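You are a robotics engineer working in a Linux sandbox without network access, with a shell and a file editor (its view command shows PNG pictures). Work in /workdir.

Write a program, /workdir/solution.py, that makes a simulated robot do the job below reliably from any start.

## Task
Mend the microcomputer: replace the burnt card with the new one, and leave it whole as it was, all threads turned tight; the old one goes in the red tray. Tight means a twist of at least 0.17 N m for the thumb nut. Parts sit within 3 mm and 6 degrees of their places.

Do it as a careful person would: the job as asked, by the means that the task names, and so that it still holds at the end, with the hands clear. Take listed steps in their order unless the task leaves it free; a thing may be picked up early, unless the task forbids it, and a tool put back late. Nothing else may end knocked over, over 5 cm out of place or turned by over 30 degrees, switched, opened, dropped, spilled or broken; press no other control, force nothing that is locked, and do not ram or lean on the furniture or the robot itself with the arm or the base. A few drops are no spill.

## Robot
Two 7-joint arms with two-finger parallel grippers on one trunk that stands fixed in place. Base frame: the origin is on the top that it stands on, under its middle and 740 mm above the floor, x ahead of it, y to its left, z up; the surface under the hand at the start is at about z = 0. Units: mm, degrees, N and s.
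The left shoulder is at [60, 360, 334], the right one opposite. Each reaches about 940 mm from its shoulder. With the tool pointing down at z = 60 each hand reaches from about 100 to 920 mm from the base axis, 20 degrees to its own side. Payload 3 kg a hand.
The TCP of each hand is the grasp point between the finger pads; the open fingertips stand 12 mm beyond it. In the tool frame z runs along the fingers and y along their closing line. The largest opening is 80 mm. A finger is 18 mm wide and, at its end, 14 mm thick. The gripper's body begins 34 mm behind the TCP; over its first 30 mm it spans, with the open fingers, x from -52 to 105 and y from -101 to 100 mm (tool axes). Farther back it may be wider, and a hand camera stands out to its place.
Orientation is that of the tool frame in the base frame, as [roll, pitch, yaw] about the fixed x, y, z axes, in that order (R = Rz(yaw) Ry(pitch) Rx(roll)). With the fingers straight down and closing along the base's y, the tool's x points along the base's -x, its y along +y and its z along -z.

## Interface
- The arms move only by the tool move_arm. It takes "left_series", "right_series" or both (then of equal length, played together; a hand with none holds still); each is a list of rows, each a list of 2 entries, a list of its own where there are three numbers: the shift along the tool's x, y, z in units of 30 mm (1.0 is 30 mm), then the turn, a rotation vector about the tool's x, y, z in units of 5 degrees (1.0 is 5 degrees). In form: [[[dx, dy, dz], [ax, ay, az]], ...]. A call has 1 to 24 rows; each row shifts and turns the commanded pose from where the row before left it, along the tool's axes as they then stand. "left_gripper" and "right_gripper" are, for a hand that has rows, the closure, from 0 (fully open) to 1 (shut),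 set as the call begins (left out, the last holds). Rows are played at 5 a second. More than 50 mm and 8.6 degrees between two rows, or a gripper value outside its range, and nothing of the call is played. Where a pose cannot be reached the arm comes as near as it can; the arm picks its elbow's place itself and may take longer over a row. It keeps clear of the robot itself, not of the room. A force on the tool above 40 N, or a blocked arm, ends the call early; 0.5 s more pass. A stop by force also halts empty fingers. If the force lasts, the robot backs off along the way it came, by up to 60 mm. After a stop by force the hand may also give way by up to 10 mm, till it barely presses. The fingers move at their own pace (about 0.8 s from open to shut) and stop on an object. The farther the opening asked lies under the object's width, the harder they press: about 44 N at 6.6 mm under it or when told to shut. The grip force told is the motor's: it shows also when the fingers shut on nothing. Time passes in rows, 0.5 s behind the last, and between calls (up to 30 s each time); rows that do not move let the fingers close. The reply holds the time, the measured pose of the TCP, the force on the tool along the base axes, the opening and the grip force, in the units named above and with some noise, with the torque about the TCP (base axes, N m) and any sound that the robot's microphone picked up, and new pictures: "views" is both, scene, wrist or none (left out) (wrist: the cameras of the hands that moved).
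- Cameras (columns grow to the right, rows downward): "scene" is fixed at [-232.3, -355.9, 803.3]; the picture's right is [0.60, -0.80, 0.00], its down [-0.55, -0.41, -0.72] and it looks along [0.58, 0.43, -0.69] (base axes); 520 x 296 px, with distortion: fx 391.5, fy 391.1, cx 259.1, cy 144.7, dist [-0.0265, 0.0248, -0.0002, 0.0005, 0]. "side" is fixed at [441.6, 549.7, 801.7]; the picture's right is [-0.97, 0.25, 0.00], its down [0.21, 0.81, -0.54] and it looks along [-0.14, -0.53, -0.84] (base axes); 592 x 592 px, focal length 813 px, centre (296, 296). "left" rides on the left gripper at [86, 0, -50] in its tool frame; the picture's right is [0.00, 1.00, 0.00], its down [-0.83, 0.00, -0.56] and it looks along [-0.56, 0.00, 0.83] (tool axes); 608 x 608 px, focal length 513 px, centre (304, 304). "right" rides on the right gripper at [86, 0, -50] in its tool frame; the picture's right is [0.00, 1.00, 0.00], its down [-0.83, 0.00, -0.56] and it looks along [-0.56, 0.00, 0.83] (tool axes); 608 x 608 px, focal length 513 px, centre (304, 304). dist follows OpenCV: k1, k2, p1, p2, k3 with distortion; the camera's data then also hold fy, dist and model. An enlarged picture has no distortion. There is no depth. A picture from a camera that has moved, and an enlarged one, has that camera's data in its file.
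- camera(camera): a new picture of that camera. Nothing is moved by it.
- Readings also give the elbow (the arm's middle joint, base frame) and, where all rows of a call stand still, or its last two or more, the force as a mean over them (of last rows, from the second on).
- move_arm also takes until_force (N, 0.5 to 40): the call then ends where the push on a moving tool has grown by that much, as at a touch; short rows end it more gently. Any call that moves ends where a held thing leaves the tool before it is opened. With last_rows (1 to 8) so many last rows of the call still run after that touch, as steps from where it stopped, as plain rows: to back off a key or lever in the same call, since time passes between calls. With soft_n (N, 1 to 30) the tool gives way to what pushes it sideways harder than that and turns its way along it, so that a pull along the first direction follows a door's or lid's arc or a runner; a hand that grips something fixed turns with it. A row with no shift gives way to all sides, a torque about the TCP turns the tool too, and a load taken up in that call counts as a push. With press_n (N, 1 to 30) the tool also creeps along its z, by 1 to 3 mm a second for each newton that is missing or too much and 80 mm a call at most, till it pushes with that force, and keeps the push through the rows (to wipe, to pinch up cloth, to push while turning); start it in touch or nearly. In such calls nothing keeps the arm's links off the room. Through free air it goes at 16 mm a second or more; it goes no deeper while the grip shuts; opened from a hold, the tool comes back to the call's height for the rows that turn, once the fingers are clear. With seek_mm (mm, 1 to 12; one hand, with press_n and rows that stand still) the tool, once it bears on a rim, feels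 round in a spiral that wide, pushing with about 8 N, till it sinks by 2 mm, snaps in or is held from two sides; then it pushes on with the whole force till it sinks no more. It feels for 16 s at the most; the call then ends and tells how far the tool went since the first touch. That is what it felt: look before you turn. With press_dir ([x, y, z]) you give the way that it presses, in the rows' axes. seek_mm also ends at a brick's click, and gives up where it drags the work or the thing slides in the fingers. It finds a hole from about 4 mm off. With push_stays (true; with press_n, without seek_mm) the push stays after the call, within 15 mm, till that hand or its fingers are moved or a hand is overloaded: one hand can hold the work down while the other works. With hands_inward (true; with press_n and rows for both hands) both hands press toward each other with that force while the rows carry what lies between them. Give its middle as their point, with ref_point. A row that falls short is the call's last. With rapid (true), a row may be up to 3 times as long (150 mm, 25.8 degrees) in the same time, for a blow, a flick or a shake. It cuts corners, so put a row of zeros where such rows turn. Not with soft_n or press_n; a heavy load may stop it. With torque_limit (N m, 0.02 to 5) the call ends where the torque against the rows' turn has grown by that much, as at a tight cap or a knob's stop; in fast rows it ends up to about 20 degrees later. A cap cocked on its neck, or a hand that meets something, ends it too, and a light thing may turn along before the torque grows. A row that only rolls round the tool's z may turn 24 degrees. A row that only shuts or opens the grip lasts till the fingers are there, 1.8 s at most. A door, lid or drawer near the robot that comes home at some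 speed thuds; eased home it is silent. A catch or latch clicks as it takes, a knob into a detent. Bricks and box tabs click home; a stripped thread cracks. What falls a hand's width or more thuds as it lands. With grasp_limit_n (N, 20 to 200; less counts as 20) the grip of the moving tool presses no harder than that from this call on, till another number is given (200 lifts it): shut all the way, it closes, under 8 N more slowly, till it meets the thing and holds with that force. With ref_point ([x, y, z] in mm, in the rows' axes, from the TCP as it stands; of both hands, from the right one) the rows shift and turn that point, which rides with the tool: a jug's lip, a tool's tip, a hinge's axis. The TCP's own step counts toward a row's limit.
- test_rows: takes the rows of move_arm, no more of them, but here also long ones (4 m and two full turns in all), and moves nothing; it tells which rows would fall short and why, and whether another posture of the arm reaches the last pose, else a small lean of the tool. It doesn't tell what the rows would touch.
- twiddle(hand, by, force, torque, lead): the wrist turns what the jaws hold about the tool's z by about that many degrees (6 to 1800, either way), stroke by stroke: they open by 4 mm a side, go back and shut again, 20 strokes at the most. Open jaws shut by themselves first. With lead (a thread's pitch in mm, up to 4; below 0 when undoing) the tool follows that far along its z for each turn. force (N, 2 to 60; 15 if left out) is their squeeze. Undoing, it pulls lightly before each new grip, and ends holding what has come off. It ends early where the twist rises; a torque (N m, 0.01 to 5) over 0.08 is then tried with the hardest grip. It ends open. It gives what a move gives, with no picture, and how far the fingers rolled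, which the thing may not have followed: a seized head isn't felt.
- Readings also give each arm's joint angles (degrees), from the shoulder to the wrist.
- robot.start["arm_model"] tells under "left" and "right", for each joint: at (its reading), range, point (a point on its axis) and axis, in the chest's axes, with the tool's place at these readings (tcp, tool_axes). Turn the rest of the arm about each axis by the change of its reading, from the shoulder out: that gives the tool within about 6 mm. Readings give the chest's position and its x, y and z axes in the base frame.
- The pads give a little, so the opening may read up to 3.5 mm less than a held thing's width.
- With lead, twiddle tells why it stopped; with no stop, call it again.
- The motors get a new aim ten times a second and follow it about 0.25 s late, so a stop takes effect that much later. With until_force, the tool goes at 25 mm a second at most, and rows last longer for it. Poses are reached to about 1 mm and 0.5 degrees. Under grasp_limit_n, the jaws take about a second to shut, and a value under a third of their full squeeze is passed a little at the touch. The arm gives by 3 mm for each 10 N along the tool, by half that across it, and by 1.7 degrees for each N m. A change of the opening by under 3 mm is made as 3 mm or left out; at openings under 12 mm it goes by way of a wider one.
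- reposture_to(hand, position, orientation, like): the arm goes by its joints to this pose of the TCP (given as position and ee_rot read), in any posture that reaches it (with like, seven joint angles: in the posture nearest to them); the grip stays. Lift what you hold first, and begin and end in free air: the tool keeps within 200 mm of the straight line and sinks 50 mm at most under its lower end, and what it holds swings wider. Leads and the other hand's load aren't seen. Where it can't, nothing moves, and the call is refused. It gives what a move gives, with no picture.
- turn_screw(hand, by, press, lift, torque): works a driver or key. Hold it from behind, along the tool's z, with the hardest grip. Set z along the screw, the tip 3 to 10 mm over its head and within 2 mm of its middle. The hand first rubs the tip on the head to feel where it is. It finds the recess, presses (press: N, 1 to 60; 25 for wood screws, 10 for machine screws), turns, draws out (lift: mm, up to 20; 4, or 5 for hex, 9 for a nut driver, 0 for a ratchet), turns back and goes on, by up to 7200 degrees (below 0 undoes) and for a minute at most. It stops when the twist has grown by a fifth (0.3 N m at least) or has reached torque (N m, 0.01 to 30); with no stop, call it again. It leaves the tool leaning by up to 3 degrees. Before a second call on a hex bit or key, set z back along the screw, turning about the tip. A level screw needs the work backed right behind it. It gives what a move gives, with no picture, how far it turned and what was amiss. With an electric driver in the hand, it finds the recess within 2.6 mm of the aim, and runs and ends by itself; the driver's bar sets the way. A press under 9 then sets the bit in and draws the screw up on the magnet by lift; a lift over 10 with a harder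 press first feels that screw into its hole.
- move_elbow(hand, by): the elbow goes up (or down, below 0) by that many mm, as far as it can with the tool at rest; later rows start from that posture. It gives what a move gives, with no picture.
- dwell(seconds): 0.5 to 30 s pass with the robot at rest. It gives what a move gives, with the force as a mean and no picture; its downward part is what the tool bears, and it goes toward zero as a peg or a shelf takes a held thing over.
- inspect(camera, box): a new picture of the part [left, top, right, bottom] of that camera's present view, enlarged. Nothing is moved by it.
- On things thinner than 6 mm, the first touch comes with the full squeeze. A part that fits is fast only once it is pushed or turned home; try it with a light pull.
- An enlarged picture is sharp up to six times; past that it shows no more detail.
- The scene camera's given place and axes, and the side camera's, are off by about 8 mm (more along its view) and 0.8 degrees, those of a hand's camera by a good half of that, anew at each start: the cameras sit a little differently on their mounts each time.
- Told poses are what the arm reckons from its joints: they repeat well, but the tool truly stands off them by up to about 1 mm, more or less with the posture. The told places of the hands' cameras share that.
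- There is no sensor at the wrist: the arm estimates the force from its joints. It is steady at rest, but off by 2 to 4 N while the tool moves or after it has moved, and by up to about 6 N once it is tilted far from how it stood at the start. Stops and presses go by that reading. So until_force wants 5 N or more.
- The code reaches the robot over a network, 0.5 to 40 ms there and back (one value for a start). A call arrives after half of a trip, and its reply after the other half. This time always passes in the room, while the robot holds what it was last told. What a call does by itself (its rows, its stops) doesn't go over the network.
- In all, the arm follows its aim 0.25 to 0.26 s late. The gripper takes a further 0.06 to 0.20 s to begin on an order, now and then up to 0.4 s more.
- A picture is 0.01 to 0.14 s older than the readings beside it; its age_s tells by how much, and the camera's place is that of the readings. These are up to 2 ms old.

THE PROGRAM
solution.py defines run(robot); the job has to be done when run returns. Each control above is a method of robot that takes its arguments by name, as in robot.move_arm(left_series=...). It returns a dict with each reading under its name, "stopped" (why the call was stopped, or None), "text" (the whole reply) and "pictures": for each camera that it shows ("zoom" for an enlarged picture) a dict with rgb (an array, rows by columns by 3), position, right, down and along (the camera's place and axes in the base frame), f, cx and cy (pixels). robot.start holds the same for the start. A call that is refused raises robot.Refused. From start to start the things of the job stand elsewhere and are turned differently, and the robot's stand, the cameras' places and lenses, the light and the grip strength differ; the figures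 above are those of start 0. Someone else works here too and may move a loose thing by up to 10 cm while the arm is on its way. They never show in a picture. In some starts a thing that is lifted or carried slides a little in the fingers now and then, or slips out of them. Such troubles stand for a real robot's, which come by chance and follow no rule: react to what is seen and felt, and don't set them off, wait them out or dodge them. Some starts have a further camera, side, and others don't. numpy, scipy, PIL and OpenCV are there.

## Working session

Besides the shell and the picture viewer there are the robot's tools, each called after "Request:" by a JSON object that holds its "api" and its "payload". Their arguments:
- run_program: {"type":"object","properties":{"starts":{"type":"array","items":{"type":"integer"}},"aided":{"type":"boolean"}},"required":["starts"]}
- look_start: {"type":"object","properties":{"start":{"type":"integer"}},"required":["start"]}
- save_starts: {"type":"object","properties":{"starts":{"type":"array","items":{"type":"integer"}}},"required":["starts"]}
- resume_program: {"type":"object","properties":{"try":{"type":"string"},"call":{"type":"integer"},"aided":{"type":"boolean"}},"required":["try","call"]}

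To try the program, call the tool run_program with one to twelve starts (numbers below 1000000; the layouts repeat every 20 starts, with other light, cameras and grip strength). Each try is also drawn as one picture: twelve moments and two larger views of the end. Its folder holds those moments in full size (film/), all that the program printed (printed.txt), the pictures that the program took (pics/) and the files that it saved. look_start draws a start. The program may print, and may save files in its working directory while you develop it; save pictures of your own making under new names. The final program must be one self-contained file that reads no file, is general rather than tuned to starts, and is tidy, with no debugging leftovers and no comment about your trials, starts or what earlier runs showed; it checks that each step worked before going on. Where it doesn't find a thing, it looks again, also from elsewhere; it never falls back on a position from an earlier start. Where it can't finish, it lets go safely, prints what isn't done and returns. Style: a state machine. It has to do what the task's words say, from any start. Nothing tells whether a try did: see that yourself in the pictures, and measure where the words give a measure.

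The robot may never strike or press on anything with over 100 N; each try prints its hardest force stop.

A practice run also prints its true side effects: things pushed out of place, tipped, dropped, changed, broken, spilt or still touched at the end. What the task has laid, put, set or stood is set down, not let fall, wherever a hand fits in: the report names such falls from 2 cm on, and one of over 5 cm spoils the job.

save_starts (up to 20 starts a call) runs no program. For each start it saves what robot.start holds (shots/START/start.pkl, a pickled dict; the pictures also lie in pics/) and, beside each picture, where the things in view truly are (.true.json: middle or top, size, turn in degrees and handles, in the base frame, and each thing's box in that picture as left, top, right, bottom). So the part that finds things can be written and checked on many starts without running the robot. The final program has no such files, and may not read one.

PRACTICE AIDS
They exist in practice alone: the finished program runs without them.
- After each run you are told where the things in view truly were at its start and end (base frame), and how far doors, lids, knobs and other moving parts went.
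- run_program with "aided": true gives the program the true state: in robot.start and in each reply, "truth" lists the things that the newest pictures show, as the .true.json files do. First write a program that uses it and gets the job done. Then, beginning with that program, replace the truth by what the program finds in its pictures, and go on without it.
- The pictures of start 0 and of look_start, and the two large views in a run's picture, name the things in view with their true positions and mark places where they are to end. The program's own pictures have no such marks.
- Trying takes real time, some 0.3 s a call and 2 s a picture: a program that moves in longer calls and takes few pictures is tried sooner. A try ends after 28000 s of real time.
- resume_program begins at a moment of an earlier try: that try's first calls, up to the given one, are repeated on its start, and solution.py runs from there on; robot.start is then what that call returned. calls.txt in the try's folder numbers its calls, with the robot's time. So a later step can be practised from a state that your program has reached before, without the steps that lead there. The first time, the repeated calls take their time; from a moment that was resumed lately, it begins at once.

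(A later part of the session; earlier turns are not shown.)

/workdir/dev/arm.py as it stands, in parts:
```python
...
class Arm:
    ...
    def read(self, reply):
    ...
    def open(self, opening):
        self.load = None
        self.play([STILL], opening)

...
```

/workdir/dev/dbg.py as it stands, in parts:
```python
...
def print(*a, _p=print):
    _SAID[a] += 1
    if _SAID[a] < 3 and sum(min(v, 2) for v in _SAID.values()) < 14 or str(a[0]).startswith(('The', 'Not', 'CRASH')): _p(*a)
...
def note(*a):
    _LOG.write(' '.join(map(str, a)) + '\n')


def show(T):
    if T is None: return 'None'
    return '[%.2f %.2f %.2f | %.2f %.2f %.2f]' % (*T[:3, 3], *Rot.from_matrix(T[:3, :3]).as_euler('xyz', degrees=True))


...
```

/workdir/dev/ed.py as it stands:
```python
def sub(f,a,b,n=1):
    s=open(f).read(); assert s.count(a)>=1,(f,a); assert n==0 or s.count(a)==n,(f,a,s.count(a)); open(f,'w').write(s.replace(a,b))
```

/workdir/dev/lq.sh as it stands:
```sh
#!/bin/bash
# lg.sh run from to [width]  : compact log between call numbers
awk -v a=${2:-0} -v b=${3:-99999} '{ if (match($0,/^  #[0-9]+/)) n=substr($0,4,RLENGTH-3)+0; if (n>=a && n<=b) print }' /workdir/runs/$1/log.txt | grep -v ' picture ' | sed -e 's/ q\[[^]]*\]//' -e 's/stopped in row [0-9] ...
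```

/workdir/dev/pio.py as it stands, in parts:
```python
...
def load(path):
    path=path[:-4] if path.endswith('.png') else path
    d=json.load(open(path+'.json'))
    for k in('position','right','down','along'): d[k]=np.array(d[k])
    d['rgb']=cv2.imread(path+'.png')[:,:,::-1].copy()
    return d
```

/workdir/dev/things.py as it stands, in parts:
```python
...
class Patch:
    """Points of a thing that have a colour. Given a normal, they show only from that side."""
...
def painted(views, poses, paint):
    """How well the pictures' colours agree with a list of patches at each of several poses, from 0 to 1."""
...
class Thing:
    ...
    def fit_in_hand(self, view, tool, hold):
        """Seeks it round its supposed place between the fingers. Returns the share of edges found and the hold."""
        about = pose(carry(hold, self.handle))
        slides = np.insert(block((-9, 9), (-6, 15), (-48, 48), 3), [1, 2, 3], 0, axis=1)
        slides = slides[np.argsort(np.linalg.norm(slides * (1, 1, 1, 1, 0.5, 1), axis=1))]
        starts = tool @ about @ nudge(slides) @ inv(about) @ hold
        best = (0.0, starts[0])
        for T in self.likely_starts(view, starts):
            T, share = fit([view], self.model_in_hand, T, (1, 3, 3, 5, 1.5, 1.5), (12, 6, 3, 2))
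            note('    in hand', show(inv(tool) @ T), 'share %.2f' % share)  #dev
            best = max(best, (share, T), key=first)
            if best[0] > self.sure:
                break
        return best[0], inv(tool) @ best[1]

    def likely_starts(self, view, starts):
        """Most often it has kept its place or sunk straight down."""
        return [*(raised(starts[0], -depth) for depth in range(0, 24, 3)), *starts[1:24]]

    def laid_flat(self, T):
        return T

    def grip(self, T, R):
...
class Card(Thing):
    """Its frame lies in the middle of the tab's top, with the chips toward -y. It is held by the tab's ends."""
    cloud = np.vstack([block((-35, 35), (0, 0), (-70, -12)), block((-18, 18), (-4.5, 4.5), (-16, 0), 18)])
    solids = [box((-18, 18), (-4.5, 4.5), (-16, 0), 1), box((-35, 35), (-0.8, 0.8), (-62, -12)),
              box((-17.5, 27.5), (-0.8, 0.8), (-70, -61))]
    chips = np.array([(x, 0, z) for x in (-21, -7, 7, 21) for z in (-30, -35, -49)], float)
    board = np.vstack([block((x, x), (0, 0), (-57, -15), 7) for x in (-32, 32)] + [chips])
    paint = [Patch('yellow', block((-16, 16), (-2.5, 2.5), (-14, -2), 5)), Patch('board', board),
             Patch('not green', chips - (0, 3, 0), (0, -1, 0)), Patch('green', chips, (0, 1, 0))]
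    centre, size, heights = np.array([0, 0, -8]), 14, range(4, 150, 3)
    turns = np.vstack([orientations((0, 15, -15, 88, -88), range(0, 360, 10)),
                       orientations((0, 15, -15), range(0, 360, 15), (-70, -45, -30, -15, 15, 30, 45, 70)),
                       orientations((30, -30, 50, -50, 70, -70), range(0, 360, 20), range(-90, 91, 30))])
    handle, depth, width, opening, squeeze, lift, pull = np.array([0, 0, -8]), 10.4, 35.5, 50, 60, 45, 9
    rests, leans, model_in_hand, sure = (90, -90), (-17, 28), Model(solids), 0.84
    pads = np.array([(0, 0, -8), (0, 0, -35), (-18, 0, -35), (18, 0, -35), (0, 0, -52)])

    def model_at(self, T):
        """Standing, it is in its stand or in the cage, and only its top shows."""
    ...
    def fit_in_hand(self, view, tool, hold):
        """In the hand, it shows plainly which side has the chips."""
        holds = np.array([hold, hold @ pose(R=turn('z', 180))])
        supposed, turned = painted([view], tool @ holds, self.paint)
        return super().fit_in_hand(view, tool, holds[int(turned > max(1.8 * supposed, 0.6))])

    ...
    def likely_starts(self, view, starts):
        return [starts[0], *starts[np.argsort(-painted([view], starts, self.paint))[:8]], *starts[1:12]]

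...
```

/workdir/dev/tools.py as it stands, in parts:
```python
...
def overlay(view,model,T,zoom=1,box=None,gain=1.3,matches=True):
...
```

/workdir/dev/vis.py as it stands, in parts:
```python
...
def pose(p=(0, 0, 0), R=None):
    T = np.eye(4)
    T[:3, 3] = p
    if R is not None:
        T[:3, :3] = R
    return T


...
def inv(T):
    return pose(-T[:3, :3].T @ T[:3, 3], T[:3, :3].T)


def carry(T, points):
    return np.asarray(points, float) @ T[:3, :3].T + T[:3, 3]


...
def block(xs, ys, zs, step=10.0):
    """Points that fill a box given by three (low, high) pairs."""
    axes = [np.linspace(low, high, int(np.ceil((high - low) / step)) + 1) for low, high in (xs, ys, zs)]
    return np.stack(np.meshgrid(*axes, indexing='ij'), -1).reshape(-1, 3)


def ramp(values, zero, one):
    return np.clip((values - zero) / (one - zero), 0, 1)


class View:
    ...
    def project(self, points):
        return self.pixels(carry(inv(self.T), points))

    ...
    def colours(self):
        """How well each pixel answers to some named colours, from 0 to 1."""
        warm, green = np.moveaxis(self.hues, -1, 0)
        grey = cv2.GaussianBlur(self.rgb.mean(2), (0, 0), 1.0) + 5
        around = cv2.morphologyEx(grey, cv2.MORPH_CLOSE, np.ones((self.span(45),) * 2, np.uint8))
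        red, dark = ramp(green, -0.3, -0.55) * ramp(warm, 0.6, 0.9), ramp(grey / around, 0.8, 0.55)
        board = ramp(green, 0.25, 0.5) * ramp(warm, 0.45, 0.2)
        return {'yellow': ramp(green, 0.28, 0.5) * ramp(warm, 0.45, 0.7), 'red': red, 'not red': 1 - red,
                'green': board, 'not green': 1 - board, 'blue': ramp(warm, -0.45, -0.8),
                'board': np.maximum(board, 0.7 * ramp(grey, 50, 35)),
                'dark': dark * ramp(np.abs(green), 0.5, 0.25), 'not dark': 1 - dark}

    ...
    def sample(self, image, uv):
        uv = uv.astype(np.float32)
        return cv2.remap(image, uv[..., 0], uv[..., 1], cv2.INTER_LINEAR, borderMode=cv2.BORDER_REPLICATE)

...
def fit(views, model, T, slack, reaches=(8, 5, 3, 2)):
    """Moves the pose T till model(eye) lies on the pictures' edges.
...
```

View /tmp/m.png

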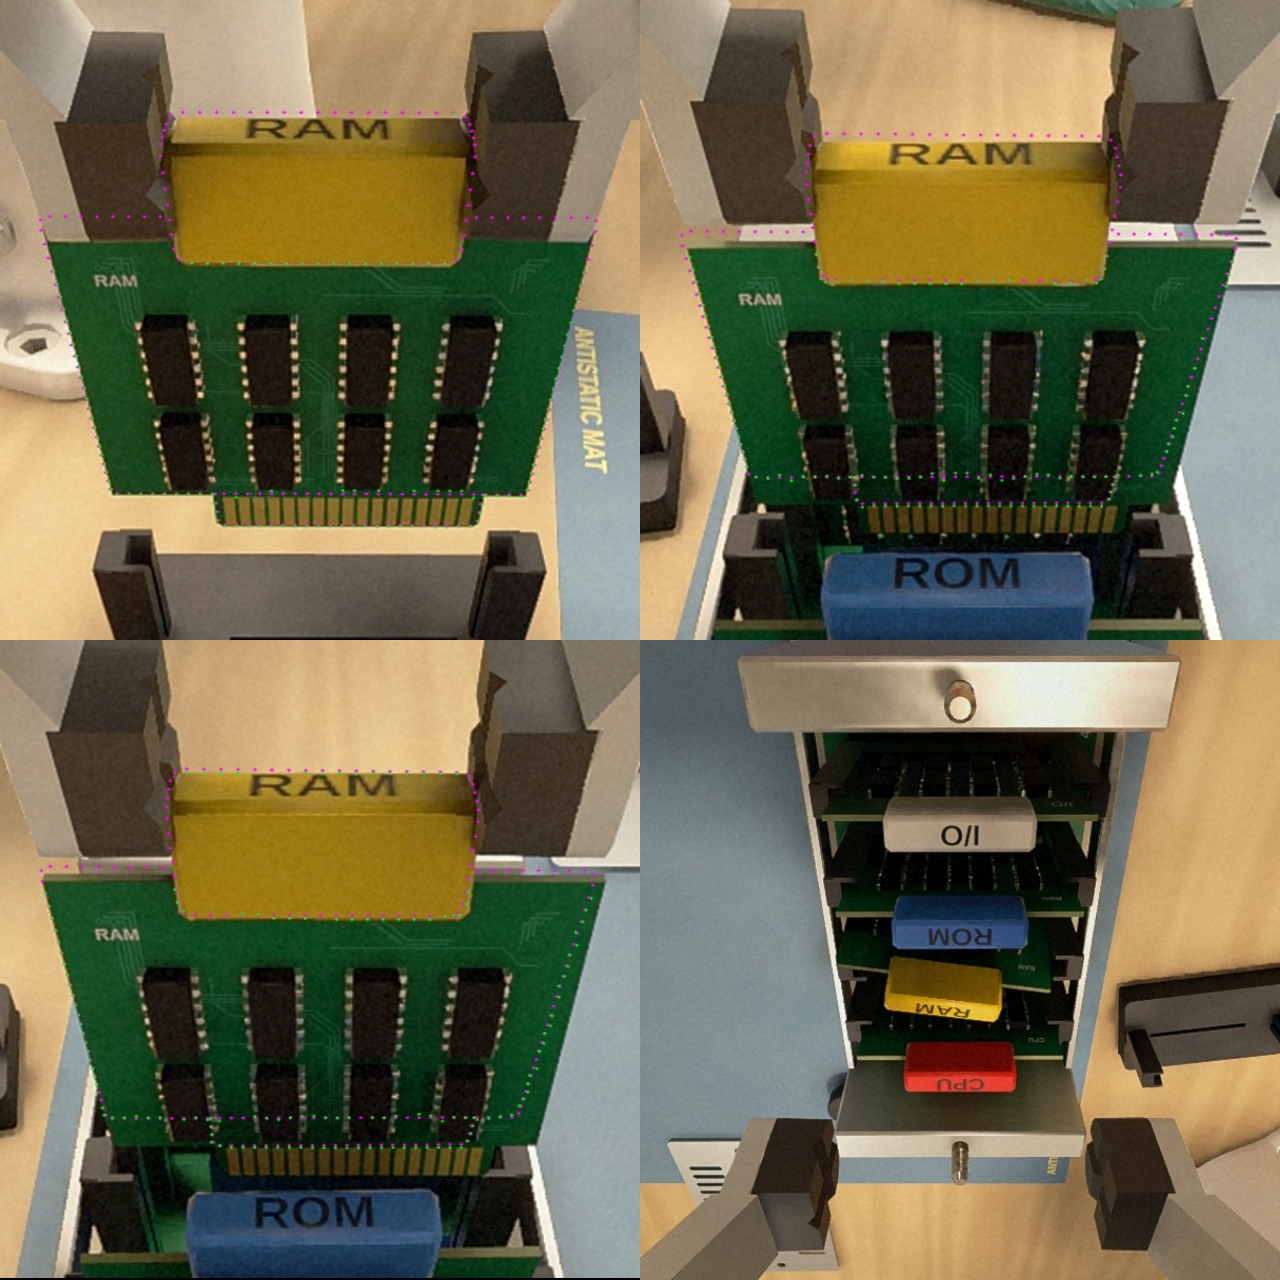

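```bash
cd /workdir/dev && ./py <<'EOF'
from ed import sub
sub('things.py','''        best = (0.0, starts[0])
        for T in self.likely_starts(view, starts):
            T, share = fit([view], self.model_in_hand, T, (1, 3, 3, 5, 1.5, 1.5), (12, 6, 3, 2))
            note('    in hand', show(inv(tool) @ T), 'share %.2f' % share)  #dev
            best = max(best, (share, T), key=first)
            if best[0] > self.sure:
                break
        return best[0], inv(tool) @ best[1]
''','''        best = (0.0, starts[0])
        for T in self.likely_starts(view, starts):
            T, share = fit([view], self.model_in_hand, T, (1, 3, 3, 5, 1.5, 1.5), (12, 6, 3, 2))
            note('    in hand', show(inv(tool) @ T), 'share %.2f' % share)  #dev
            best = max(best, (share - self.doubt(view, T), T), key=first)
            if best[0] > self.sure:
                break
        return best[0], inv(tool) @ best[1]

    def doubt(self, view, T):
        """How much the colours speak against a pose in the hand."""
        return 0
''')
sub('things.py','''    def likely_starts(self, view, starts):
        return [starts[0], *starts[np.argsort(-painted([view], starts, self.paint))[:8]], *starts[1:12]]
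''','''    def likely_starts(self, view, starts):
        return [starts[0], *starts[np.argsort(-painted([view], starts, self.paint + self.foot))[:8]], *starts[1:12]]

    def doubt(self, view, T):
        """The rows of chips have edges like the board's foot; the gold contacts tell them apart."""
        return 0.2 * ramp(painted([view], T[None], self.foot)[0], 0.5, 0.2)
''')
sub('things.py','''    centre, size, heights = np.array([0, 0, -8]), 14, range(4, 150, 3)
''','''    foot = [Patch('yellow', block((-15, 25), (0, 0), (-68.5, -64), 1.5)), Patch('green', block((-33, 33), (0, 0), (-60.5, -60.5), 2))]
    centre, size, heights = np.array([0, 0, -8]), 14, range(4, 150, 3)
''')
EOF
cat > t21.py <<'EOF'
import glob,re,sys
from multiprocessing import Pool
cases=[]
for f in sorted(glob.glob('/workdir/runs/02[0-5]_start*/log.txt')):
    d=f.split('/')[-2]; L=open(f).read().split('\n'); n=None; prev=None
    for i,l in enumerate(L):
        m=re.match(r'  #(\d+) picture',l)
        if m: n=int(m.group(1))
        if 'shut<grasp' in l: prev=None
        m=re.match(r'    hold \[(.*)\] lean (\S+) share (\S+)',l)
        if m and 'new card' in L[i+1]:
            h=[float(x) for x in m.group(1).replace('|','').split()]
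            H=pose(h[:3],Rot.from_euler('xyz',h[3:],degrees=True).as_matrix())
            cases.append((d,n,H if prev is None else prev,H,float(m.group(3)),L[i+1].strip())); prev=H
print(len(cases))
cases=[c for c in cases if not c[0].endswith('115') or c[1]<260]
def one(c):
    d,n,prior,H,share,t=c
    try: v=VC(d,n)
    except Exception as e: return None
    card=Card('c'); s,H2=card.fit_in_hand(v,v.tool,prior)
    f=lambda H:painted([v],(v.tool@H)[None],card.foot)[0]
    return np.linalg.norm(carry(H,(0,0,-70))-carry(H2,(0,0,-70))),s,f(H),f(H2),H2
with Pool(6) as p: R=p.map(one,cases)
pickle.dump((cases,R),open('/tmp/t21.pkl','wb'))
print('foot quantiles',np.percentile([r[3] for r in R if r],(1,5,10,25,50,90)).round(2))
for c,r in zip(cases,R):
    if r and (r[0]>1.0 or r[3]<0.42): print(c[0],c[1],'moved %.1f share %.2f->%.2f foot %.2f->%.2f'%(r[0],c[4],r[1],r[2],r[3]),c[5][-62:])
EOF
nproc; cat py; time ./py < t21.py
```

```text
2
#!/bin/bash
cd /workdir/dev; rm -f /tmp/m.png; { echo 'from lib import *'; cat; } > /workdir/dev/_t.py; python _t.py "$@"
174
foot quantiles [0.3  0.49 0.61 0.67 0.7  0.81]
022_start83 231 moved 1.1 share 0.86->0.87 foot 0.57->0.70 .3 128.7  85.4] err [-1.7  0.7 -0.6] yaw -5.9/-95.0 tilt 0.9/1
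022_start84 203 moved 1.2 share 0.91->0.92 foot 0.62->0.68 .9 170.   84.9] err [ 0.9 -0.  -1.1] yaw 13.5/-76.0 tilt 0.6/1
022_start84 254 moved 0.9 share 1.00->0.87 foot 0.30->0.30 8.3   47.7] err [ 0.1  0.7 -1.3] yaw 158.2/-110.0 tilt 89.6/90
022_start84 282 moved 1.3 share 0.74->0.86 foot 0.87->0.87 5.6   50.2] err [ 1.  -0.6 -0.8] yaw 148.8/-146.0 tilt 90.7/90
022_start84 306 moved 1.5 share 1.00->1.00 foot 0.64->0.77  259.9  48.2] err [-0.  -0.1 -0.8] yaw 88.9/-92.0 tilt 90.3/90
022_start84 328 moved 1.2 share 0.96->0.96 foot 0.79->0.76  263.9  47.6] err [-0.7  0.9 -1.4] yaw 58.9/-53.0 tilt 90.4/90
022_start84 351 moved 1.2 share 1.00->1.00 foot 0.77->0.76  262.3  48. ] err [-0.8  0.3 -1. ] yaw 61.0/164.0 tilt 90.8/90
022_start84 398 moved 2.2 share 1.00->0.87 foot 0.30->0.30 5 263.   47.2] err [-0.5 -1.  -1.8] yaw 64.4/20.0 tilt 89.2/90
022_start84 421 moved 1.7 share 0.99->0.95 foot 0.81->0.75  261.6  48.8] err [-0.5  0.6 -1.2] yaw 60.9/148.0 tilt 90.6/90
022_start84 444 moved 1.3 share 0.96->0.96 foot 0.76->0.76   262.2  49. ] err [-0.   1.2 -1. ] yaw 59.9/54.0 tilt 90.4/90
022_start84 467 moved 1.1 share 0.98->0.98 foot 0.81->0.76  263.7  47.8] err [-0.6  0.7 -1.2] yaw 60.6/-30.0 tilt 90.4/90
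022_start84 490 moved 1.9 share 0.99->0.98 foot 0.81->0.75  261.3  48.9] err [-0.8  0.3 -1.1] yaw 61.4/-87.0 tilt 90.4/90
022_start84 513 moved 1.3 share 0.96->0.96 foot 0.79->0.75 6 262.5  48.1] err [-0.4  1.5 -0.9] yaw 59.5/55.0 tilt 90.5/90
022_start84 570 moved 1.8 share 0.99->0.94 foot 0.47->0.59  308.8  48.4] err [ 0.1  0.8 -0.6] yaw 60.4/-13.0 tilt 90.2/90
022_start84 591 moved 1.3 share 0.99->0.99 foot 0.76->0.75 2 263.1  48.2] err [ 0.2  1.1 -0.8] yaw 60.4/65.0 tilt 90.4/90
022_start84 614 moved 1.1 share 1.00->1.00 foot 0.80->0.76  262.   48.3] err [-0.2  0.  -1.7] yaw 60.9/155.0 tilt 90.6/90
022_start84 637 moved 1.4 share 0.95->0.95 foot 0.77->0.76  262.8  48.9] err [-0.   0.8 -1.1] yaw 59.2/152.0 tilt 90.7/90
022_start84 660 moved 1.2 share 0.95->0.94 foot 0.82->0.74  260.4  48.7] err [ 0.2  0.4 -1.3] yaw 59.1/164.0 tilt 90.4/90
022_start84 684 moved 1.3 share 0.98->0.98 foot 0.78->0.76  261.3  48.1] err [-0.6  1.3 -0.9] yaw 59.5/163.0 tilt 90.7/90
022_start84 707 moved 1.5 share 0.96->0.96 foot 0.74->0.76 8 263.2  48. ] err [-0.2  1.2 -1. ] yaw 60.0/50.0 tilt 90.5/90
022_start84 730 moved 1.2 share 0.96->0.96 foot 0.79->0.76  262.8  48.1] err [-0.3  0.8 -0.9] yaw 59.6/151.0 tilt 90.6/90
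022_start84 753 moved 1.9 share 0.99->0.90 foot 0.38->0.41  261.3  48.7] err [-0.  -0.7 -0.3] yaw 59.4/142.0 tilt 90.5/90
022_start84 776 moved 1.4 share 0.96->0.95 foot 0.78->0.74  262.4  48.3] err [ 0.1  1.4 -0.7] yaw 58.5/140.0 tilt 90.6/90
022_start84 797 moved 1.3 share 0.95->0.96 foot 0.78->0.75  262.7  47.9] err [-0.1  0.7 -1.1] yaw 60.1/-27.0 tilt 90.4/90
022_start85 226 moved 1.4 share 0.95->0.95 foot 0.57->0.67 .1 157.6  85.5] err [ 0.1  0.6 -0.5] yaw 16.4/-74.0 tilt 0.4/1
022_start85 307 moved 1.3 share 0.75->0.75 foot 0.81->0.83  253.7  49. ] err [-0.5  0.7 -1. ] yaw 135.3/56.0 tilt 89.9/90
022_start85 380 moved 1.0 share 0.63->0.61 foot 0.75->0.77  189.9  49.8] err [ 1.2 -0.1 -0.2] yaw 85.1/135.0 tilt 91.2/90
022_start85 556 moved 1.0 share 0.74->0.74 foot 0.81->0.80 9 292.5  48.5] err [ 0.9  0.5 -0.5] yaw 91.4/65.0 tilt 90.3/90
022_start85 653 moved 1.0 share 0.72->0.71 foot 0.81->0.81 292.8  48.6] err [ 0.7 -0.2 -1.4] yaw 91.7/-102.0 tilt 90.4/90
022_start85 700 moved 1.1 share 0.75->0.75 foot 0.81->0.80 3.9 292.7  50. ] err [0.9 0.7 0. ] yaw 90.9/-45.0 tilt 90.3/90
022_start85 722 moved 1.0 share 0.74->0.75 foot 0.81->0.81  292.7  49.3] err [ 0.7 -0.3 -0.7] yaw 89.7/165.0 tilt 90.4/90
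022_start85 793 moved 1.0 share 0.73->0.77 foot 0.81->0.80 2 293.9  48.9] err [ 0.2  0.9 -1.1] yaw 90.4/70.0 tilt 90.2/90
022_start86 265 moved 1.3 share 0.78->0.78 foot 0.58->0.62 .5 144.7  85.2] err [ 0.5  0.7 -0.8] yaw 12.5/-77.0 tilt 0.9/1
022_start90 305 moved 1.1 share 0.87->0.87 foot 0.69->0.72 .7 147.9  86.4] err [-0.3 -1.1 -0.6] yaw 29.0/-61.0 tilt 0.9/1
022_start96 239 moved 1.0 share 0.79->0.80 foot 0.64->0.75 3.2 186.2  85.6] err [ 0.2  2.2 -0.4] yaw 9.1/-81.0 tilt 0.8/1
022_start96 292 moved 1.0 share 0.75->0.74 foot 0.46->0.49 34.   48.3] err [-0.1  1.  -0.7] yaw -105.0/165.0 tilt 85.9/86
022_start96 329 moved 1.0 share 0.69->0.71 foot 0.50->0.54 33.3  47.2] err [ 0.   1.3 -0.8] yaw -104.4/166.0 tilt 86.0/86
022_start96 341 moved 1.1 share 0.85->0.85 foot 0.66->0.87 .9 315.2  48.1] err [-0.1  1.2 -0.9] yaw 45.3/-44.0 tilt 5.2/5
022_start96 359 moved 1.2 share 0.79->0.79 foot 0.57->0.68 5.1 119.9 105.2] err [ 1.1  0.9 -0.8] yaw 9.2/-81.0 tilt 0.5/1
022_start96 364 moved 1.5 share 0.85->0.85 foot 0.51->0.66 .7 104.8 115.9] err [ 0.7  1.8 -1.1] yaw -0.6/-91.0 tilt 0.4/0
023_start100 210 moved 1.4 share 0.83->0.84 foot 0.52->0.65 AT new card [277.2 155.6  85.2] yaw 7.0 tilt 0.6
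023_start100 215 moved 1.4 share 0.84->0.85 foot 0.48->0.64 AT new card [281.1   5.8 116.6] yaw -0.6 tilt 0.5
023_start102 210 moved 1.1 share 0.94->0.94 foot 0.58->0.66 AT new card [241.6 238.6  85.3] yaw -2.5 tilt 2.5
023_start104 212 moved 1.3 share 0.89->0.89 foot 0.59->0.67 AT new card [278.2   4.9 116.5] yaw -0.3 tilt 0.1
023_start106 212 moved 1.1 share 0.76->0.76 foot 0.64->0.73 AT new card [278.8   3.1 116.6] yaw -0.3 tilt 0.2
023_start108 210 moved 1.2 share 0.88->0.89 foot 0.58->0.63 AT new card [137.8 104.   85.2] yaw -16.5 tilt 0.6
023_start108 215 moved 1.3 share 0.80->0.81 foot 0.60->0.69 AT new card [229.3 -45.2 115.9] yaw -0.0 tilt 0.4
023_start109 209 moved 1.2 share 0.88->0.88 foot 0.59->0.69 AT new card [197.9 197.4  85.9] yaw -19.1 tilt 0.9
023_start109 214 moved 1.4 share 0.78->0.78 foot 0.58->0.68 AT new card [179.5  55.  116.2] yaw -0.1 tilt 0.3
023_start109 221 moved 1.0 share 0.81->0.81 foot 0.59->0.68 AT new card [179.5  55.2 116. ] yaw -0.3 tilt 1.3
023_start109 226 moved 1.0 share 0.81->0.80 foot 0.61->0.70 AT new card [179.6  54.5 115.1] yaw -0.3 tilt 0.1
023_start110 212 moved 1.0 share 0.86->0.87 foot 0.58->0.62 AT new card [142.9 150.4  84.4] yaw 29.0 tilt 1.0
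023_start110 217 moved 1.2 share 0.87->0.85 foot 0.56->0.68 AT new card [278.5 105.1 115.7] yaw -0.6 tilt 0.1
023_start111 232 moved 1.1 share 0.83->0.83 foot 0.58->0.67 AT new card [280.5   4.8 116. ] yaw -1.2 tilt 0.1
025_start112 222 moved 1.1 share 0.92->0.92 foot 0.70->0.70 AT new card [269.7 214.5  85.2] yaw 23.7 tilt 0.8
025_start112 228 moved 1.0 share 0.91->0.91 foot 0.68->0.68 AT new card [231.6  52.7 115.7] yaw 0.4 tilt 0.3
025_start114 223 moved 1.3 share 0.80->0.81 foot 0.66->0.78 AT new card [227.9   5.8 116.1] yaw -0.4 tilt 0.1
025_start115 229 moved 1.1 share 0.90->0.90 foot 0.50->0.74 AT new card [128.3 172.   85.7] yaw 4.3 tilt 0.5
025_start115 241 moved 0.9 share 0.93->0.76 foot 0.15->0.16 AT new card [421.4 480.9  50.8] yaw -149.9 tilt 17.3
025_start116 216 moved 1.1 share 0.80->0.80 foot 0.64->0.67 AT new card [152.  183.6  85.9] yaw 8.9 tilt 0.7
025_start116 222 moved 6.3 share 0.78->0.77 foot 0.19->0.73 AT new card [279.5 105.3 111.3] yaw 1.5 tilt 7.2
025_start116 229 moved 7.6 share 0.77->0.75 foot 0.15->0.70 AT new card [278.9 105.7 146.1] yaw 1.0 tilt 1.6
025_start116 235 moved 8.8 share 0.79->0.74 foot 0.16->0.75 AT new card [279.9 102.4 114.9] yaw -0.1 tilt 0.2
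025_start116 258 moved 43.6 share 0.67->0.58 foot 0.12->0.49 AT new card [278.3 100.  102.2] yaw 0.7 tilt 6.2
025_start116 264 moved 6.9 share 0.69->0.79 foot 0.18->0.70 AT new card [276.2 103.6 115.6] yaw -3.1 tilt 3.9
025_start116 271 moved 1.2 share 0.82->0.82 foot 0.66->0.70 AT new card [276.2 100.1 148.7] yaw -0.4 tilt 5.4
025_start117 216 moved 1.0 share 0.88->0.87 foot 0.64->0.68 AT new card [311.6 207.3  84.9] yaw -36.1 tilt 0.6
025_start118 227 moved 1.0 share 0.83->0.81 foot 0.43->0.47 AT new card [101.1 116.6  85.5] yaw -37.7 tilt 0.8
025_start118 233 moved 1.0 share 0.81->0.82 foot 0.58->0.65 AT new card [227.5 103.5 115.5] yaw 1.7 tilt 0.5
025_start119 215 moved 1.0 share 0.95->0.95 foot 0.60->0.70 AT new card [272.6 270.6  84.9] yaw 3.3 tilt 0.7
025_start119 221 moved 1.2 share 0.84->0.92 foot 0.64->0.67 AT new card [231.  103.8 115.9] yaw 0.8 tilt 0.4
025_start121 238 moved 1.4 share 0.90->0.90 foot 0.63->0.69 AT new card [ 90.1 185.6  85.9] yaw -5.8 tilt 0.6
025_start121 244 moved 1.1 share 0.83->0.84 foot 0.69->0.71 AT new card [180.6  53.6 115.4] yaw 1.2 tilt 0.0
025_start129 216 moved 1.3 share 0.86->0.87 foot 0.60->0.67 AT new card [199.1 197.5  84.9] yaw -19.1 tilt 0.7
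real	0m25.108s
user	0m47.505s
sys	0m1.596s
```

```bash
cd /workdir/dev && ./py <<'EOF'
from ed import sub
sub('things.py','''        return 0.2 * ramp(painted([view], T[None], self.foot)[0], 0.5, 0.2)
''','''        return sum(0.12 * ramp(painted([view], T[None], paint)[0], 0.55, 0.2) for paint in (self.foot, self.paint))
''')
EOF
./py <<'EOF'
cases,R=pickle.load(open('/tmp/t21.pkl','rb'))
ims=[]
for c,r in zip(cases,R):
    if c[0]=='025_start116' and c[1] in(222,258,264) or c[0]=='025_start115' and c[1]==241:
        v=VC(c[0],c[1]); card=Card('c'); s,H=card.fit_in_hand(v,v.tool,c[2])
        print(c[1],s,show(H),[(painted([v],(v.tool@h)[None],card.paint).round(2),painted([v],(v.tool@h)[None],card.foot).round(2)) for h in (c[3],r[4],H)])
        ims.append(cv2.resize(overlay(v,Card.model_in_hand,v.tool@H,box='auto'),(450,450)))
cv2.imwrite('/tmp/m.png',np.hstack(ims))
EOF
```

```text
241 0.8060587860949048 [3.83 -0.07 5.45 | 162.95 -0.02 89.72] [(array([0.79]), array([0.15])), (array([0.45]), array([0.16])), (array([0.45]), array([0.16]))]
222 0.7662337662337663 [-1.11 -0.11 8.70 | 171.19 -0.02 -89.81] [(array([0.88]), array([0.19])), (array([0.87]), array([0.73])), (array([0.87]), array([0.73]))]
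258 0.5545776555363373 [2.62 -0.85 15.88 | -134.00 0.63 -92.37] [(array([0.82]), array([0.12])), (array([0.51]), array([0.49])), (array([0.51]), array([0.49]))]
264 0.7945205479452054 [0.18 -0.21 2.66 | 175.65 1.55 -83.25] [(array([0.86]), array([0.18])), (array([0.86]), array([0.7])), (array([0.86]), array([0.7]))]
```

View /tmp/m.png

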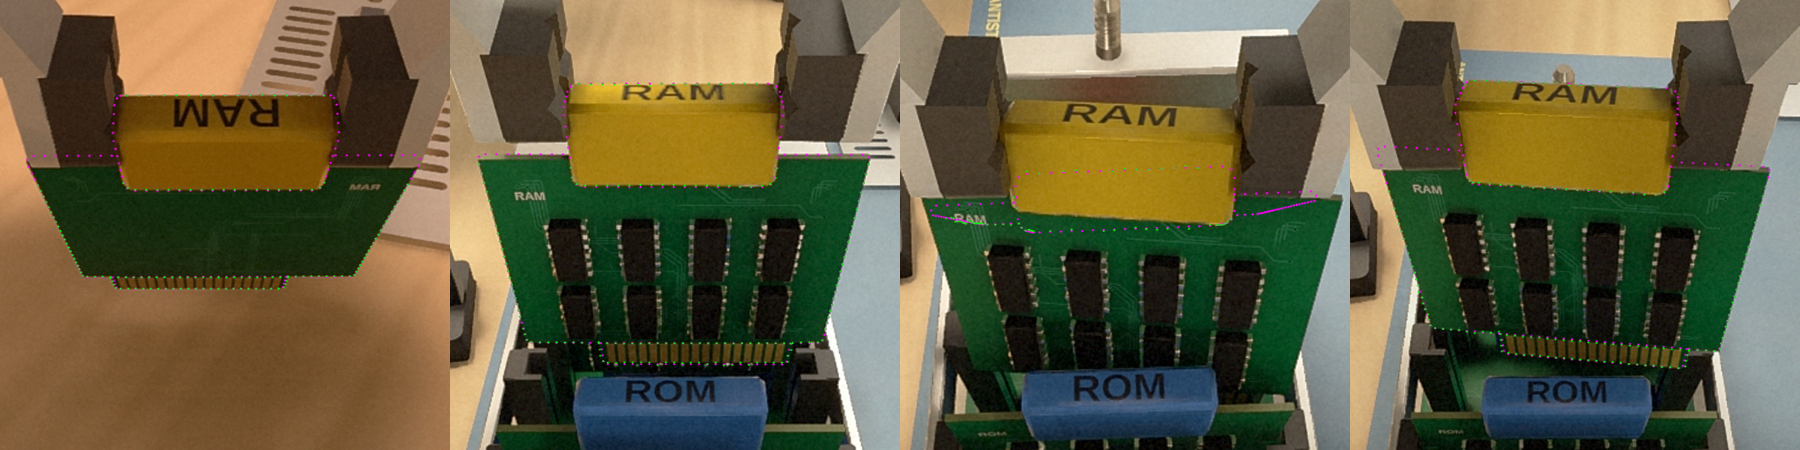

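```bash
cd /workdir/dev && ./py <<'EOF'
cases,R=pickle.load(open('/tmp/t21.pkl','rb'))
P=[]
for c,r in zip(cases,R):
    if not r: continue
    v=VC(c[0],c[1]); P.append(painted([v],(v.tool@r[4])[None],Card.paint)[0])
    if c[0]=='025_start115' and c[1]==241:
        for h in (c[3],r[4]): print(show(h),[painted([v],(v.tool@h)[None],[p]).round(2) for p in Card.paint])
print(np.percentile(P,(0,1,3,5,10,25,50)).round(2))
print([(c[0],c[1]) for c,p in zip([c for c,r in zip(cases,R) if r],P) if p<0.6])
EOF
```

```text
[3.40 -0.38 5.00 | -162.76 0.13 -90.23] [array([0.74]), array([0.58]), array([0.72]), array([0.3])]
[3.83 -0.07 5.45 | 162.95 -0.02 89.72] [array([0.73]), array([0.59]), array([0.3]), array([0.19])]
[0.45 0.52 0.72 0.77 0.82 0.85 0.86]
[('025_start115', 241), ('025_start116', 258)]
```

```bash
cd /workdir/dev && ./py <<'EOF'
cases,R=pickle.load(open('/tmp/t21.pkl','rb'))
seen={}
for c,r in zip(cases,R):
    if not r or r[1]<0.7: continue
    v=VC(c[0],c[1]); T=v.tool@r[4]
    def hs(pts):
        uv=v.project(carry(T,pts))[None]; return np.median(v.sample(v.hues,uv)[0],0), np.median(v.sample(v.smooth,uv)[0],0)
    b,brgb=hs(np.vstack([block((x,x),(0,0),(-57,-20),3) for x in(-31,31)])); t,_=hs(block((-14,14),(-2,2),(-13,-3),4))
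    front=carry(inv(T),v.eye)[1]<0
    ch,crgb=hs(Card.chips-(0,3*front,0)); f,_=hs(Card.foot[0].points)
    seen.setdefault(c[0],[]).append(np.r_[b,t,f,np.log((crgb[1]+2)/(brgb[1]+2)),front,ch])
print('run: board warm,green | tab warm,green | foot | chip/board logG front, back | chips hue')
for k,a in seen.items():
    a=np.array(a); fr=a[:,7]>0
    print(k,len(a),a[:,:2].min(0).round(1),a[:,:2].max(0).round(1),'|',a[:,2:4].min(0).round(1),'|',np.median(a[:,4:6],0).round(1),'|',a[fr,6].max().round(2) if fr.any() else '-',a[~fr,6].min().round(2) if (~fr).any() else '-','|',a[fr,8:].max(0).round(1) if fr.any() else '')
EOF
```

```text
run: board warm,green | tab warm,green | foot | chip/board logG front, back | chips hue
022_start83 1 [-0.2  2.3] [-0.2  2.3] | [2.8 2. ] | [1.5 0.9] | -1.58 - | [ 0.7 -0.1]
022_start84 24 [-0.9  0. ] [0.6 3. ] | [1.8 1.1] | [0.8 0.7] | -1.46 -0.03 | [ 0.6 -0. ]
022_start85 22 [-2.   1.8] [-0.3  3.5] | [1.9 1.3] | [1.2 0.8] | -1.47 -0.08 | [ 0.6 -0. ]
022_start86 1 [-0.1  1.9] [-0.1  1.9] | [2.5 1.8] | [1.4 0.8] | -1.43 - | [ 0.7 -0. ]
022_start90 1 [-0.6  2.5] [-0.6  2.5] | [2.9 2.1] | [1.3 0.9] | -1.47 - | [0.7 0. ]
022_start94 2 [-0.7  2.1] [0.1 2.5] | [2.6 1.9] | [1.4 0.9] | -1.41 - | [1. 0.]
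022_start96 7 [-1.5  1.5] [-0.5  3.1] | [1.6 1.2] | [1.1 0.8] | -0.73 - | [0.6 0. ]
023_start100 2 [-1.3  3. ] [-1.2  3.1] | [2.9 2.2] | [1.3 0.9] | -1.48 - | [0.5 0.1]
023_start102 2 [-1.   2.4] [-0.5  2.9] | [2.7 1.9] | [1.5 0.9] | -1.56 - | [ 0.6 -0. ]
023_start103 2 [-0.7  2. ] [-0.1  2.7] | [2.6 1.8] | [1.5 0.9] | -1.41 - | [ 0.8 -0. ]
023_start104 2 [-1.   2.5] [-0.7  2.9] | [2.6 1.9] | [1.6 1. ] | -1.4 - | [ 0.6 -0. ]
023_start106 2 [-1.1  2.4] [-0.6  2.9] | [2.7 2. ] | [1.3 0.8] | -1.46 - | [ 0.6 -0.1]
023_start108 2 [-1.   2.3] [-0.3  2.7] | [2.6 1.9] | [1.5 0.9] | -1.35 - | [0.8 0.1]
023_start109 4 [-1.   2.7] [-0.8  2.7] | [2.7 1.9] | [1.4 0.9] | -1.4 - | [ 0.6 -0. ]
023_start110 2 [-0.9  2.7] [-0.6  2.8] | [2.9 2.1] | [1.6 1. ] | -1.52 - | [ 0.6 -0. ]
023_start111 2 [-1.   2.6] [-0.9  2.7] | [2.7 1.9] | [1.4 0.9] | -1.39 - | [ 0.6 -0. ]
025_start112 2 [-1.4  3. ] [-1.1  3.3] | [2.8 2.1] | [1.5 0.9] | -1.53 - | [0.6 0.1]
025_start113 2 [-1.1  2.7] [-0.9  2.8] | [2.6 1.9] | [1.3 0.9] | -1.44 - | [0.5 0. ]
025_start114 2 [-0.7  2.3] [0.1 2.6] | [2.7 1.9] | [1.7 0.9] | -1.49 - | [ 1.  -0.1]
025_start115 2 [0.2 1.4] [0.6 1.8] | [2.6 1.8] | [1.5 0.8] | - -0.05 | 
025_start116 7 [-1.   2.4] [-0.4  2.9] | [2.6 1.9] | [1.4 1. ] | -1.35 - | [0.7 0.1]
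025_start117 2 [-1.1  2.5] [-0.9  2.7] | [2.3 1.6] | [1.3 0.9] | -1.32 - | [ 0.6 -0.1]
025_start118 2 [-0.9  1.6] [0.2 2.5] | [2.6 1.9] | [1.4 0.8] | -1.2 - | [0.9 0.1]
025_start119 2 [-1.4  2.6] [-0.8  3.2] | [2.6 1.9] | [1.3 0.9] | -1.45 - | [ 0.4 -0. ]
025_start121 2 [-1.   2.4] [-0.4  2.6] | [2.6 1.9] | [1.4 0.9] | -1.48 - | [0.7 0.1]
025_start125 2 [-1.   2.8] [-1.   2.9] | [2.8 2. ] | [1.6 0.9] | -1.53 - | [ 0.5 -0. ]
025_start127 2 [-0.9  2.3] [-0.2  2.8] | [3.  2.1] | [1.7 0.9] | -1.44 - | [ 0.9 -0.1]
025_start129 1 [-1.   2.7] [-1.   2.7] | [3.  2.1] | [1.5 0.8] | -1.53 - | [ 0.6 -0.2]
```

```bash
cd /workdir/dev && ./py <<'EOF'
from ed import sub
sub('vis.py','''        board = ramp(green, 0.25, 0.5) * ramp(warm, 0.45, 0.2)
        return {'yellow': ramp(green, 0.28, 0.5) * ramp(warm, 0.45, 0.7), 'red': red, 'not red': 1 - red,
''','''        board = ramp(green, 0.25, 0.5) * ramp(green - warm, 0.05, 0.3)
        yellow = ramp(green, 0.28, 0.5) * ramp(warm, 0.45, 0.7) * ramp(green - warm, 0.55, 0.25)
        return {'yellow': yellow, 'red': red, 'not red': 1 - red,
''')
sub('things.py','''        return sum(0.12 * ramp(painted([view], T[None], paint)[0], 0.55, 0.2) for paint in (self.foot, self.paint))
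''','''        foot, whole = (painted([view], T[None], paint)[0] for paint in (self.foot, self.paint))
        return 0.12 * ramp(foot, 0.55, 0.2) + 0.2 * ramp(whole, 0.7, 0.4)
''')
EOF
sed -i 's/r\[0\]>1.0 or r\[3\]<0.42/r[0]>2.3 or r[3]<0.42 or r[1]<0.62/' t21.py; ./py < t21.py;  ./lq.sh 025_start117 300 375 200 | grep -v "^AT\|roll_to<grip\|shut<grip\|go<grip"; ./lq.sh 025_start118 245 268 150
```

```text
174
foot quantiles [0.3  0.56 0.64 0.67 0.71 0.8 ]
022_start84 254 moved 0.9 share 1.00->0.91 foot 0.30->0.30 8.3   47.7] err [ 0.1  0.7 -1.3] yaw 158.2/-110.0 tilt 89.6/90
022_start84 398 moved 2.2 share 1.00->0.91 foot 0.30->0.30 5 263.   47.2] err [-0.5 -1.  -1.8] yaw 64.4/20.0 tilt 89.2/90
022_start84 753 moved 1.9 share 0.99->0.88 foot 0.45->0.41  261.3  48.7] err [-0.  -0.7 -0.3] yaw 59.4/142.0 tilt 90.5/90
022_start85 380 moved 1.0 share 0.63->0.61 foot 0.74->0.75  189.9  49.8] err [ 1.2 -0.1 -0.2] yaw 85.1/135.0 tilt 91.2/90
025_start116 222 moved 6.3 share 0.78->0.77 foot 0.19->0.75 AT new card [279.5 105.3 111.3] yaw 1.5 tilt 7.2
025_start116 229 moved 7.6 share 0.77->0.75 foot 0.15->0.69 AT new card [278.9 105.7 146.1] yaw 1.0 tilt 1.6
025_start116 235 moved 6.5 share 0.79->0.78 foot 0.15->0.81 AT new card [279.9 102.4 114.9] yaw -0.1 tilt 0.2
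025_start116 258 moved 1.0 share 0.67->0.55 foot 0.12->0.12 AT new card [278.3 100.  102.2] yaw 0.7 tilt 6.2
025_start116 264 moved 6.9 share 0.69->0.79 foot 0.17->0.70 AT new card [276.2 103.6 115.6] yaw -3.1 tilt 3.9
#301 t519.2 L roll_to<tighten p[228.6 -33.6 126.3] y-252.3 F[-1.8, 5.6, -0.6] T-0.06 w22.8 
#302 t520.6 L open<tighten p[228.6 -33.6 126.2] y-252.5 F[-0.1, 0.8, -0.1] T-0.06 w32.9 
height [228.01 -35.54 125.91 | 0 0 -0.25] 0.94
#307 t529.5 L roll_to<tighten p[228.5 -33.7 126.6] y-252.0 F[-0.6, 3.2, -1.5] T-0.18 w22.8 
#308 t530.5 L open<tighten p[228.8 -35.0 127.9] y-251.7 F[0.4, 0.6, -1.0] T-0.2 w32.7 
height [227.97 -35.43 124.99 | 0 0 -0.25] 0.97
#313 t539.9 L roll_to<tighten p[228.5 -34.1 125.6] y-252.4 F[4.6, 2.0, 0.0] T-0.18 w22.8 
#314 t541.2 L open<tighten p[228.5 -34.1 125.6] y-252.6 F[1.8, -0.1, 0.2] T-0.04 w32.7 
height [228.03 -35.69 124.46 | 0 0 -0.25] 0.97
#319 t551.5 L roll_to<tighten p[228.1 -34.4 124.6] y-251.7 F[2.7, 3.0, 0.1] T-0.04 w23.5 
#320 t553.2 L open<tighten p[227.3 -34.9 124.8] y-251.7 F[1.1, -1.1, -1.8] T-0.13 w33.4 
height [227.51 -35.67 123.50 | 0 0 -0.25] 0.98
#325 t561.7 L roll_to<tighten p[228.2 -34.1 123.6] y-252.0 F[1.1, 0.4, -0.2] T-0.07 w24.2 
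#326 t563.1 L open<tighten p[228.4 -34.1 124.6] y-252.0 F[0.7, 0.0, -0.3] T-0.11 w33.1 
height [227.82 -35.76 122.85 | 0 0 -0.25] 0.97
#331 t572.0 L roll_to<tighten p[227.9 -34.0 123.4] y-251.3 F[-1.2, 2.0, -1.3] T-0.08 w22.8 
#332 t572.9 L open<tighten p[228.4 -35.2 124.4] y-251.8 F[1.0, -0.9, -1.5] T0.04 w32.7 
height [227.55 -35.97 122.04 | 0 0 -0.25] 0.95
#337 t579.2 L roll_to<tighten p[228.5 -34.6 122.9] y9.2 F[2.2, -1.8, -1.0] T-0.04 w23.0 TORQUE
#338 t580.6 L open<tighten p[228.5 -34.6 122.8] y9.2 F[1.3, 0.6, -1.1] T-0.2 w32.9 
height [225.96 -35.04 122.28 | 0 0 -0.25] 0.86
#343 t649.7 L tighten p[227.3 -34.5 125.0] y-125.0 F[-0.3, 0.6, -2.0] T0.02 w38.2 fingers rolled: 490.0 | strokes: 7
TROUBLE tighten the right nut the right nut is not tight yet
#344 t650.7 L open<back_off p[227.3 -34.4 124.9] y-125.0 F[-0.3, 0.6, -2.1] T0.01 w48.1 
#345 t653.0 L feel<back_off p[227.5 -34.7 170.1] y-125.0 F[-0.2, -0.7, -0.7] T-0.25 w48.1 
STATE tighten the right nut call 345
#346 t654.5 L travel<see_cage<tighten p[228.5 -34.1 165.2] y-89.9 F[0.8, -0.6, -1.0] T-0.04 w48.1 
#350 t659.2 L feel<grip_on_stud<tighten p[226.4 -36.7 123.3] y28.0 F[2.0, 0.0, 0.1] T-0.23 w34.0 
#352 t661.9 L roll_to<tighten p[227.3 -35.8 123.4] y-1.2 F[0.0, 1.0, 1.6] T0.3 w23.5 TORQUE
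#353 t662.9 L open<tighten p[227.4 -35.8 123.3] y-1.7 F[-0.1, -0.7, 0.2] T-0.02 w33.4 
height [224.67 -35.92 122.31 | 0 0 0.35] 0.81
#358 t682.1 L tighten p[226.8 -36.3 124.0] y-180.5 F[0.9, -0.1, -1.2] T-0.13 w38.2 fingers rolled: 63.0 | strokes: 2 | stopped: the twist at the wrist rose to the torque asked for
#359 t698.8 L tighten p[227.1 -36.7 124.3] y-275.3 F[-0.9, 0.0, -1.9] T-0.14 w36.8 fingers rolled: 63.0 | strokes: 3 | stopped: the twist at the wrist rose to the torque asked for
routes [ 856.  939.  938.  918.  898.  892.  899.  913.  926.  958.  982.  976. 1191. 1150.  954.  941.  964.]
#360 t699.6 L go<rise<travel p[227.0 -36.6 151.2] y-275.3 F[1.9, -0.3, -2.0] T-0.21 w36.8 
#361 t704.7 L travel<see_cage<tighten p[227.6 -36.5 164.4] y-89.4 F[1.3, -0.5, -2.7] T-0.36 w36.8 
STATE set the left nut on its stud call 362
grip right 4.8 tight 3 [356.67 69.19 18.63 | 180 0 30]
#363 t706.9 L travel<withdraw<use p[226.1 34.3 360.4] y-90.0 F[0.3, 0.5, -2.8] T-0.09 w36.8 
#364 t708.2 L raise_elbow<travel<withdraw p[225.9 34.2 360.0] y-90.0 F[0.6, 0.4, -1.4] T-0.17 w36.8 left hand out of reach, approached as far as the arm can: row 1
#365 t713.3 L swing<stand_by<withdraw p[439.6 359.4 400.2] y-0.2 F[1.6, -0.2, -1.9] T-0.04 w36.8 
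#366 t716.5 L swing<stand_by<withdraw p[111.1 947.9 399.9] y85.2 F[1.3, -0.1, -1.4] T-0.1 w36.8 
#367 t720.4 R swing<use<take p[440.4 -360.1 399.9] y-0.1 F[0.8, 1.9, 2.3] T0.13 w49.9 
#368 t723.0 R swing<use<take p[225.8 34.8 359.8] y90.4 F[0.6, 1.5, 2.5] T0.17 w49.9 
#369 t726.5 R travel<take<fetch p[357.5 69.4 150.0] y210.0 F[1.0, 1.0, 1.6] T0.11 w36.1 
#370 t728.0 R go<travel<take p[357.1 69.5 64.4] y209.8 F[1.4, 0.5, 2.1] T0.19 w36.1 
#372 t729.1 R go<grasp<take p[357.3 68.3 52.8] y210.3 F[1.7, 1.0, 0.8] T0.18 w36.1 
#373 t730.8 R feel<grasp<take p[356.2 68.8 23.4] y209.8 F[1.3, 2.0, 1.8] T0.19 w36.1 
#374 t732.1 R feel<grasp<take p[356.0 68.8 19.1] y209.8 F[0.7, 1.7, 1.9] T0.11 w36.1 
#375 t734.0 R shut<grasp<take p[355.8 68.9 19.1] y210.0 F[0.7, 3.0, 1.4] T0.11 w22.5 
AT cage [228.6  89.   58. ] yaw 1.2 tilt 0.0
seated True [0.03 -0.27 0.36 | -0 0.27 -0] 1.0
AT new card [228.2 102.7  66. ] yaw 1.2 tilt 0.3
STATE put the lid on call 245
grip left 1.1 tight 0 [483.66 533 17.49 | -180 0 89.88]
#246 t456.0 R travel<withdraw<use p[229.3 90.1 360.8] y90.9 F[-1.6, 0.4, -0.8] T0.19 w50.0 
#247 t458.7 R swing<stand_by<withdraw p[440.6 -360.3 400.0] y0.2 F[0.9, 1.4, -1.7] T0.24 w50.0 
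#248 t462.0 R swing<stand_by<withdraw p[111.4 -947.7 399.8] y-84.7 F[0.4, 1.3, -2.4] T0.21 w50.0 
#249 t465.9 L swing<use<see_cage p[440.2 360.4 400.0] y0.0 F[-0.2, -0.6, -1.0] T0.15 w80.0 
#250 t468.3 L swing<use<see_cage p[228.4 89.2 360.0] y-89.1 F[0.5, -0.6, -1.9] T0.26 w80.0 
#251 t470.2 L travel<see_cage<close p[227.5 89.1 165.3] y-88.5 F[-1.3, -2.0, 0.4] T-0.04 w80.0 
AT cage [229.6  90.1  58. ] yaw 0.5 tilt 0.0
grip left 1.1 tight 0 [483.66 533 17.49 | -180 0 89.88]
routes [ 334.  292.  269.  916. 1047. 1105.  343.  290.  297.  339.  270.  983. 1359. 1314.  369.  315.  341.]
#253 t475.8 L travel<take<fetch p[485.2 532.2 148.5] y-90.3 F[-2.6, -0.8, -1.3] T0.04 w34.2 
#254 t477.3 L go<travel<take p[483.4 533.0 62.7] y-90.3 F[-1.8, -1.8, 0.3] T-0.05 w34.2 
AT lid [502.5 576.4  13.4] yaw 1.9 tilt 0.0
TROUBLE put the lid on the lid has moved
#256 t478.6 L open<back_off p[483.1 532.8 62.7] y-89.8 F[-1.6, -1.6, 0.0] T-0.07 w44.3 
#257 t480.9 L feel<back_off p[483.6 532.8 108.2] y-89.7 F[-1.2, -1.7, -2.1] T-0.03 w44.3 
STATE put the lid on call 257
grip left 14.2 tight 13 [502.53 576.41 17.94 | 180 0 91.94]
routes [ 333.  289.  268.  924. 1047. 1099.  342.  290.  290.  333.  274.  991. 1345. 1308.  337.  292.  330.]
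#258 t482.0 L go<rise<travel p[483.3 532.1 149.9] y-89.8 F[-2.2, -1.6, -1.9] T0.27 w44.3 
#259 t486.3 L travel<see_cage<close p[228.3 92.3 163.0] y-89.6 F[-1.9, 0.4, -0.9] T0.04 w44.3 
AT cage [229.4  90.2  58. ] yaw 0.4 tilt 0.0
grip left 14.2 tight 13 [502.53 576.41 17.94 | 180 0 91.94]
routes [ 392.  394.  397.  472. 1220. 1249.  445.  396.  396.  395.  396. 1105. 1314. 1298.  442.  396.  398.]
#261 t493.0 L travel<take<fetch p[504.7 573.9 349.8] y-88.2 F[-0.9, -1.0, -1.0] T0.13 w34.2 
#262 t497.3 L go<travel<take p[502.4 577.5 62.4] y-88.2 F[-1.2, -1.7, 0.0] T0.11 w34.2 
AT lid [520.  618.3  13.2] yaw 3.9 tilt 0.0
TROUBLE put the lid on the lid has moved
#264 t498.6 L open<back_off p[502.4 577.4 63.5] y-88.2 F[-0.9, -1.9, -0.7] T0.07 w44.3 
#265 t500.9 L feel<back_off p[502.0 577.7 108.4] y-88.2 F[-2.1, -1.0, -3.7] T0.22 w44.3 
STATE put the lid on call 265
routes [ 389.  391.  394.  469. 1210. 1239.  443.  391.  393.  392.  392. 1094. 1313. 1298.  440.  393.  395.]
#266 t503.7 L go<rise<travel p[503.6 576.7 348.8] y-88.1 F[-2.6, -0.9, -0.5] T0.14 w44.3 
#267 t508.4 L travel<see_cage<close p[229.7 89.1 165.9] y-89.5 F[-0.6, -0.2, -2.3] T0.1 w44.3 
AT cage [229.6  90.   58. ] yaw 0.5 tilt 0.0
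drag left 19.5 [492.06 611.88 24.21 | 180 20 -90] [486.19 567.26 24.21 | 180 20 -90]
routes [ 403.  381.  347. 1171. 1259. 1266. 1188.  959.  401.  414.  333. 1191. 1495. 1495. 1233.  990.  451.]
```

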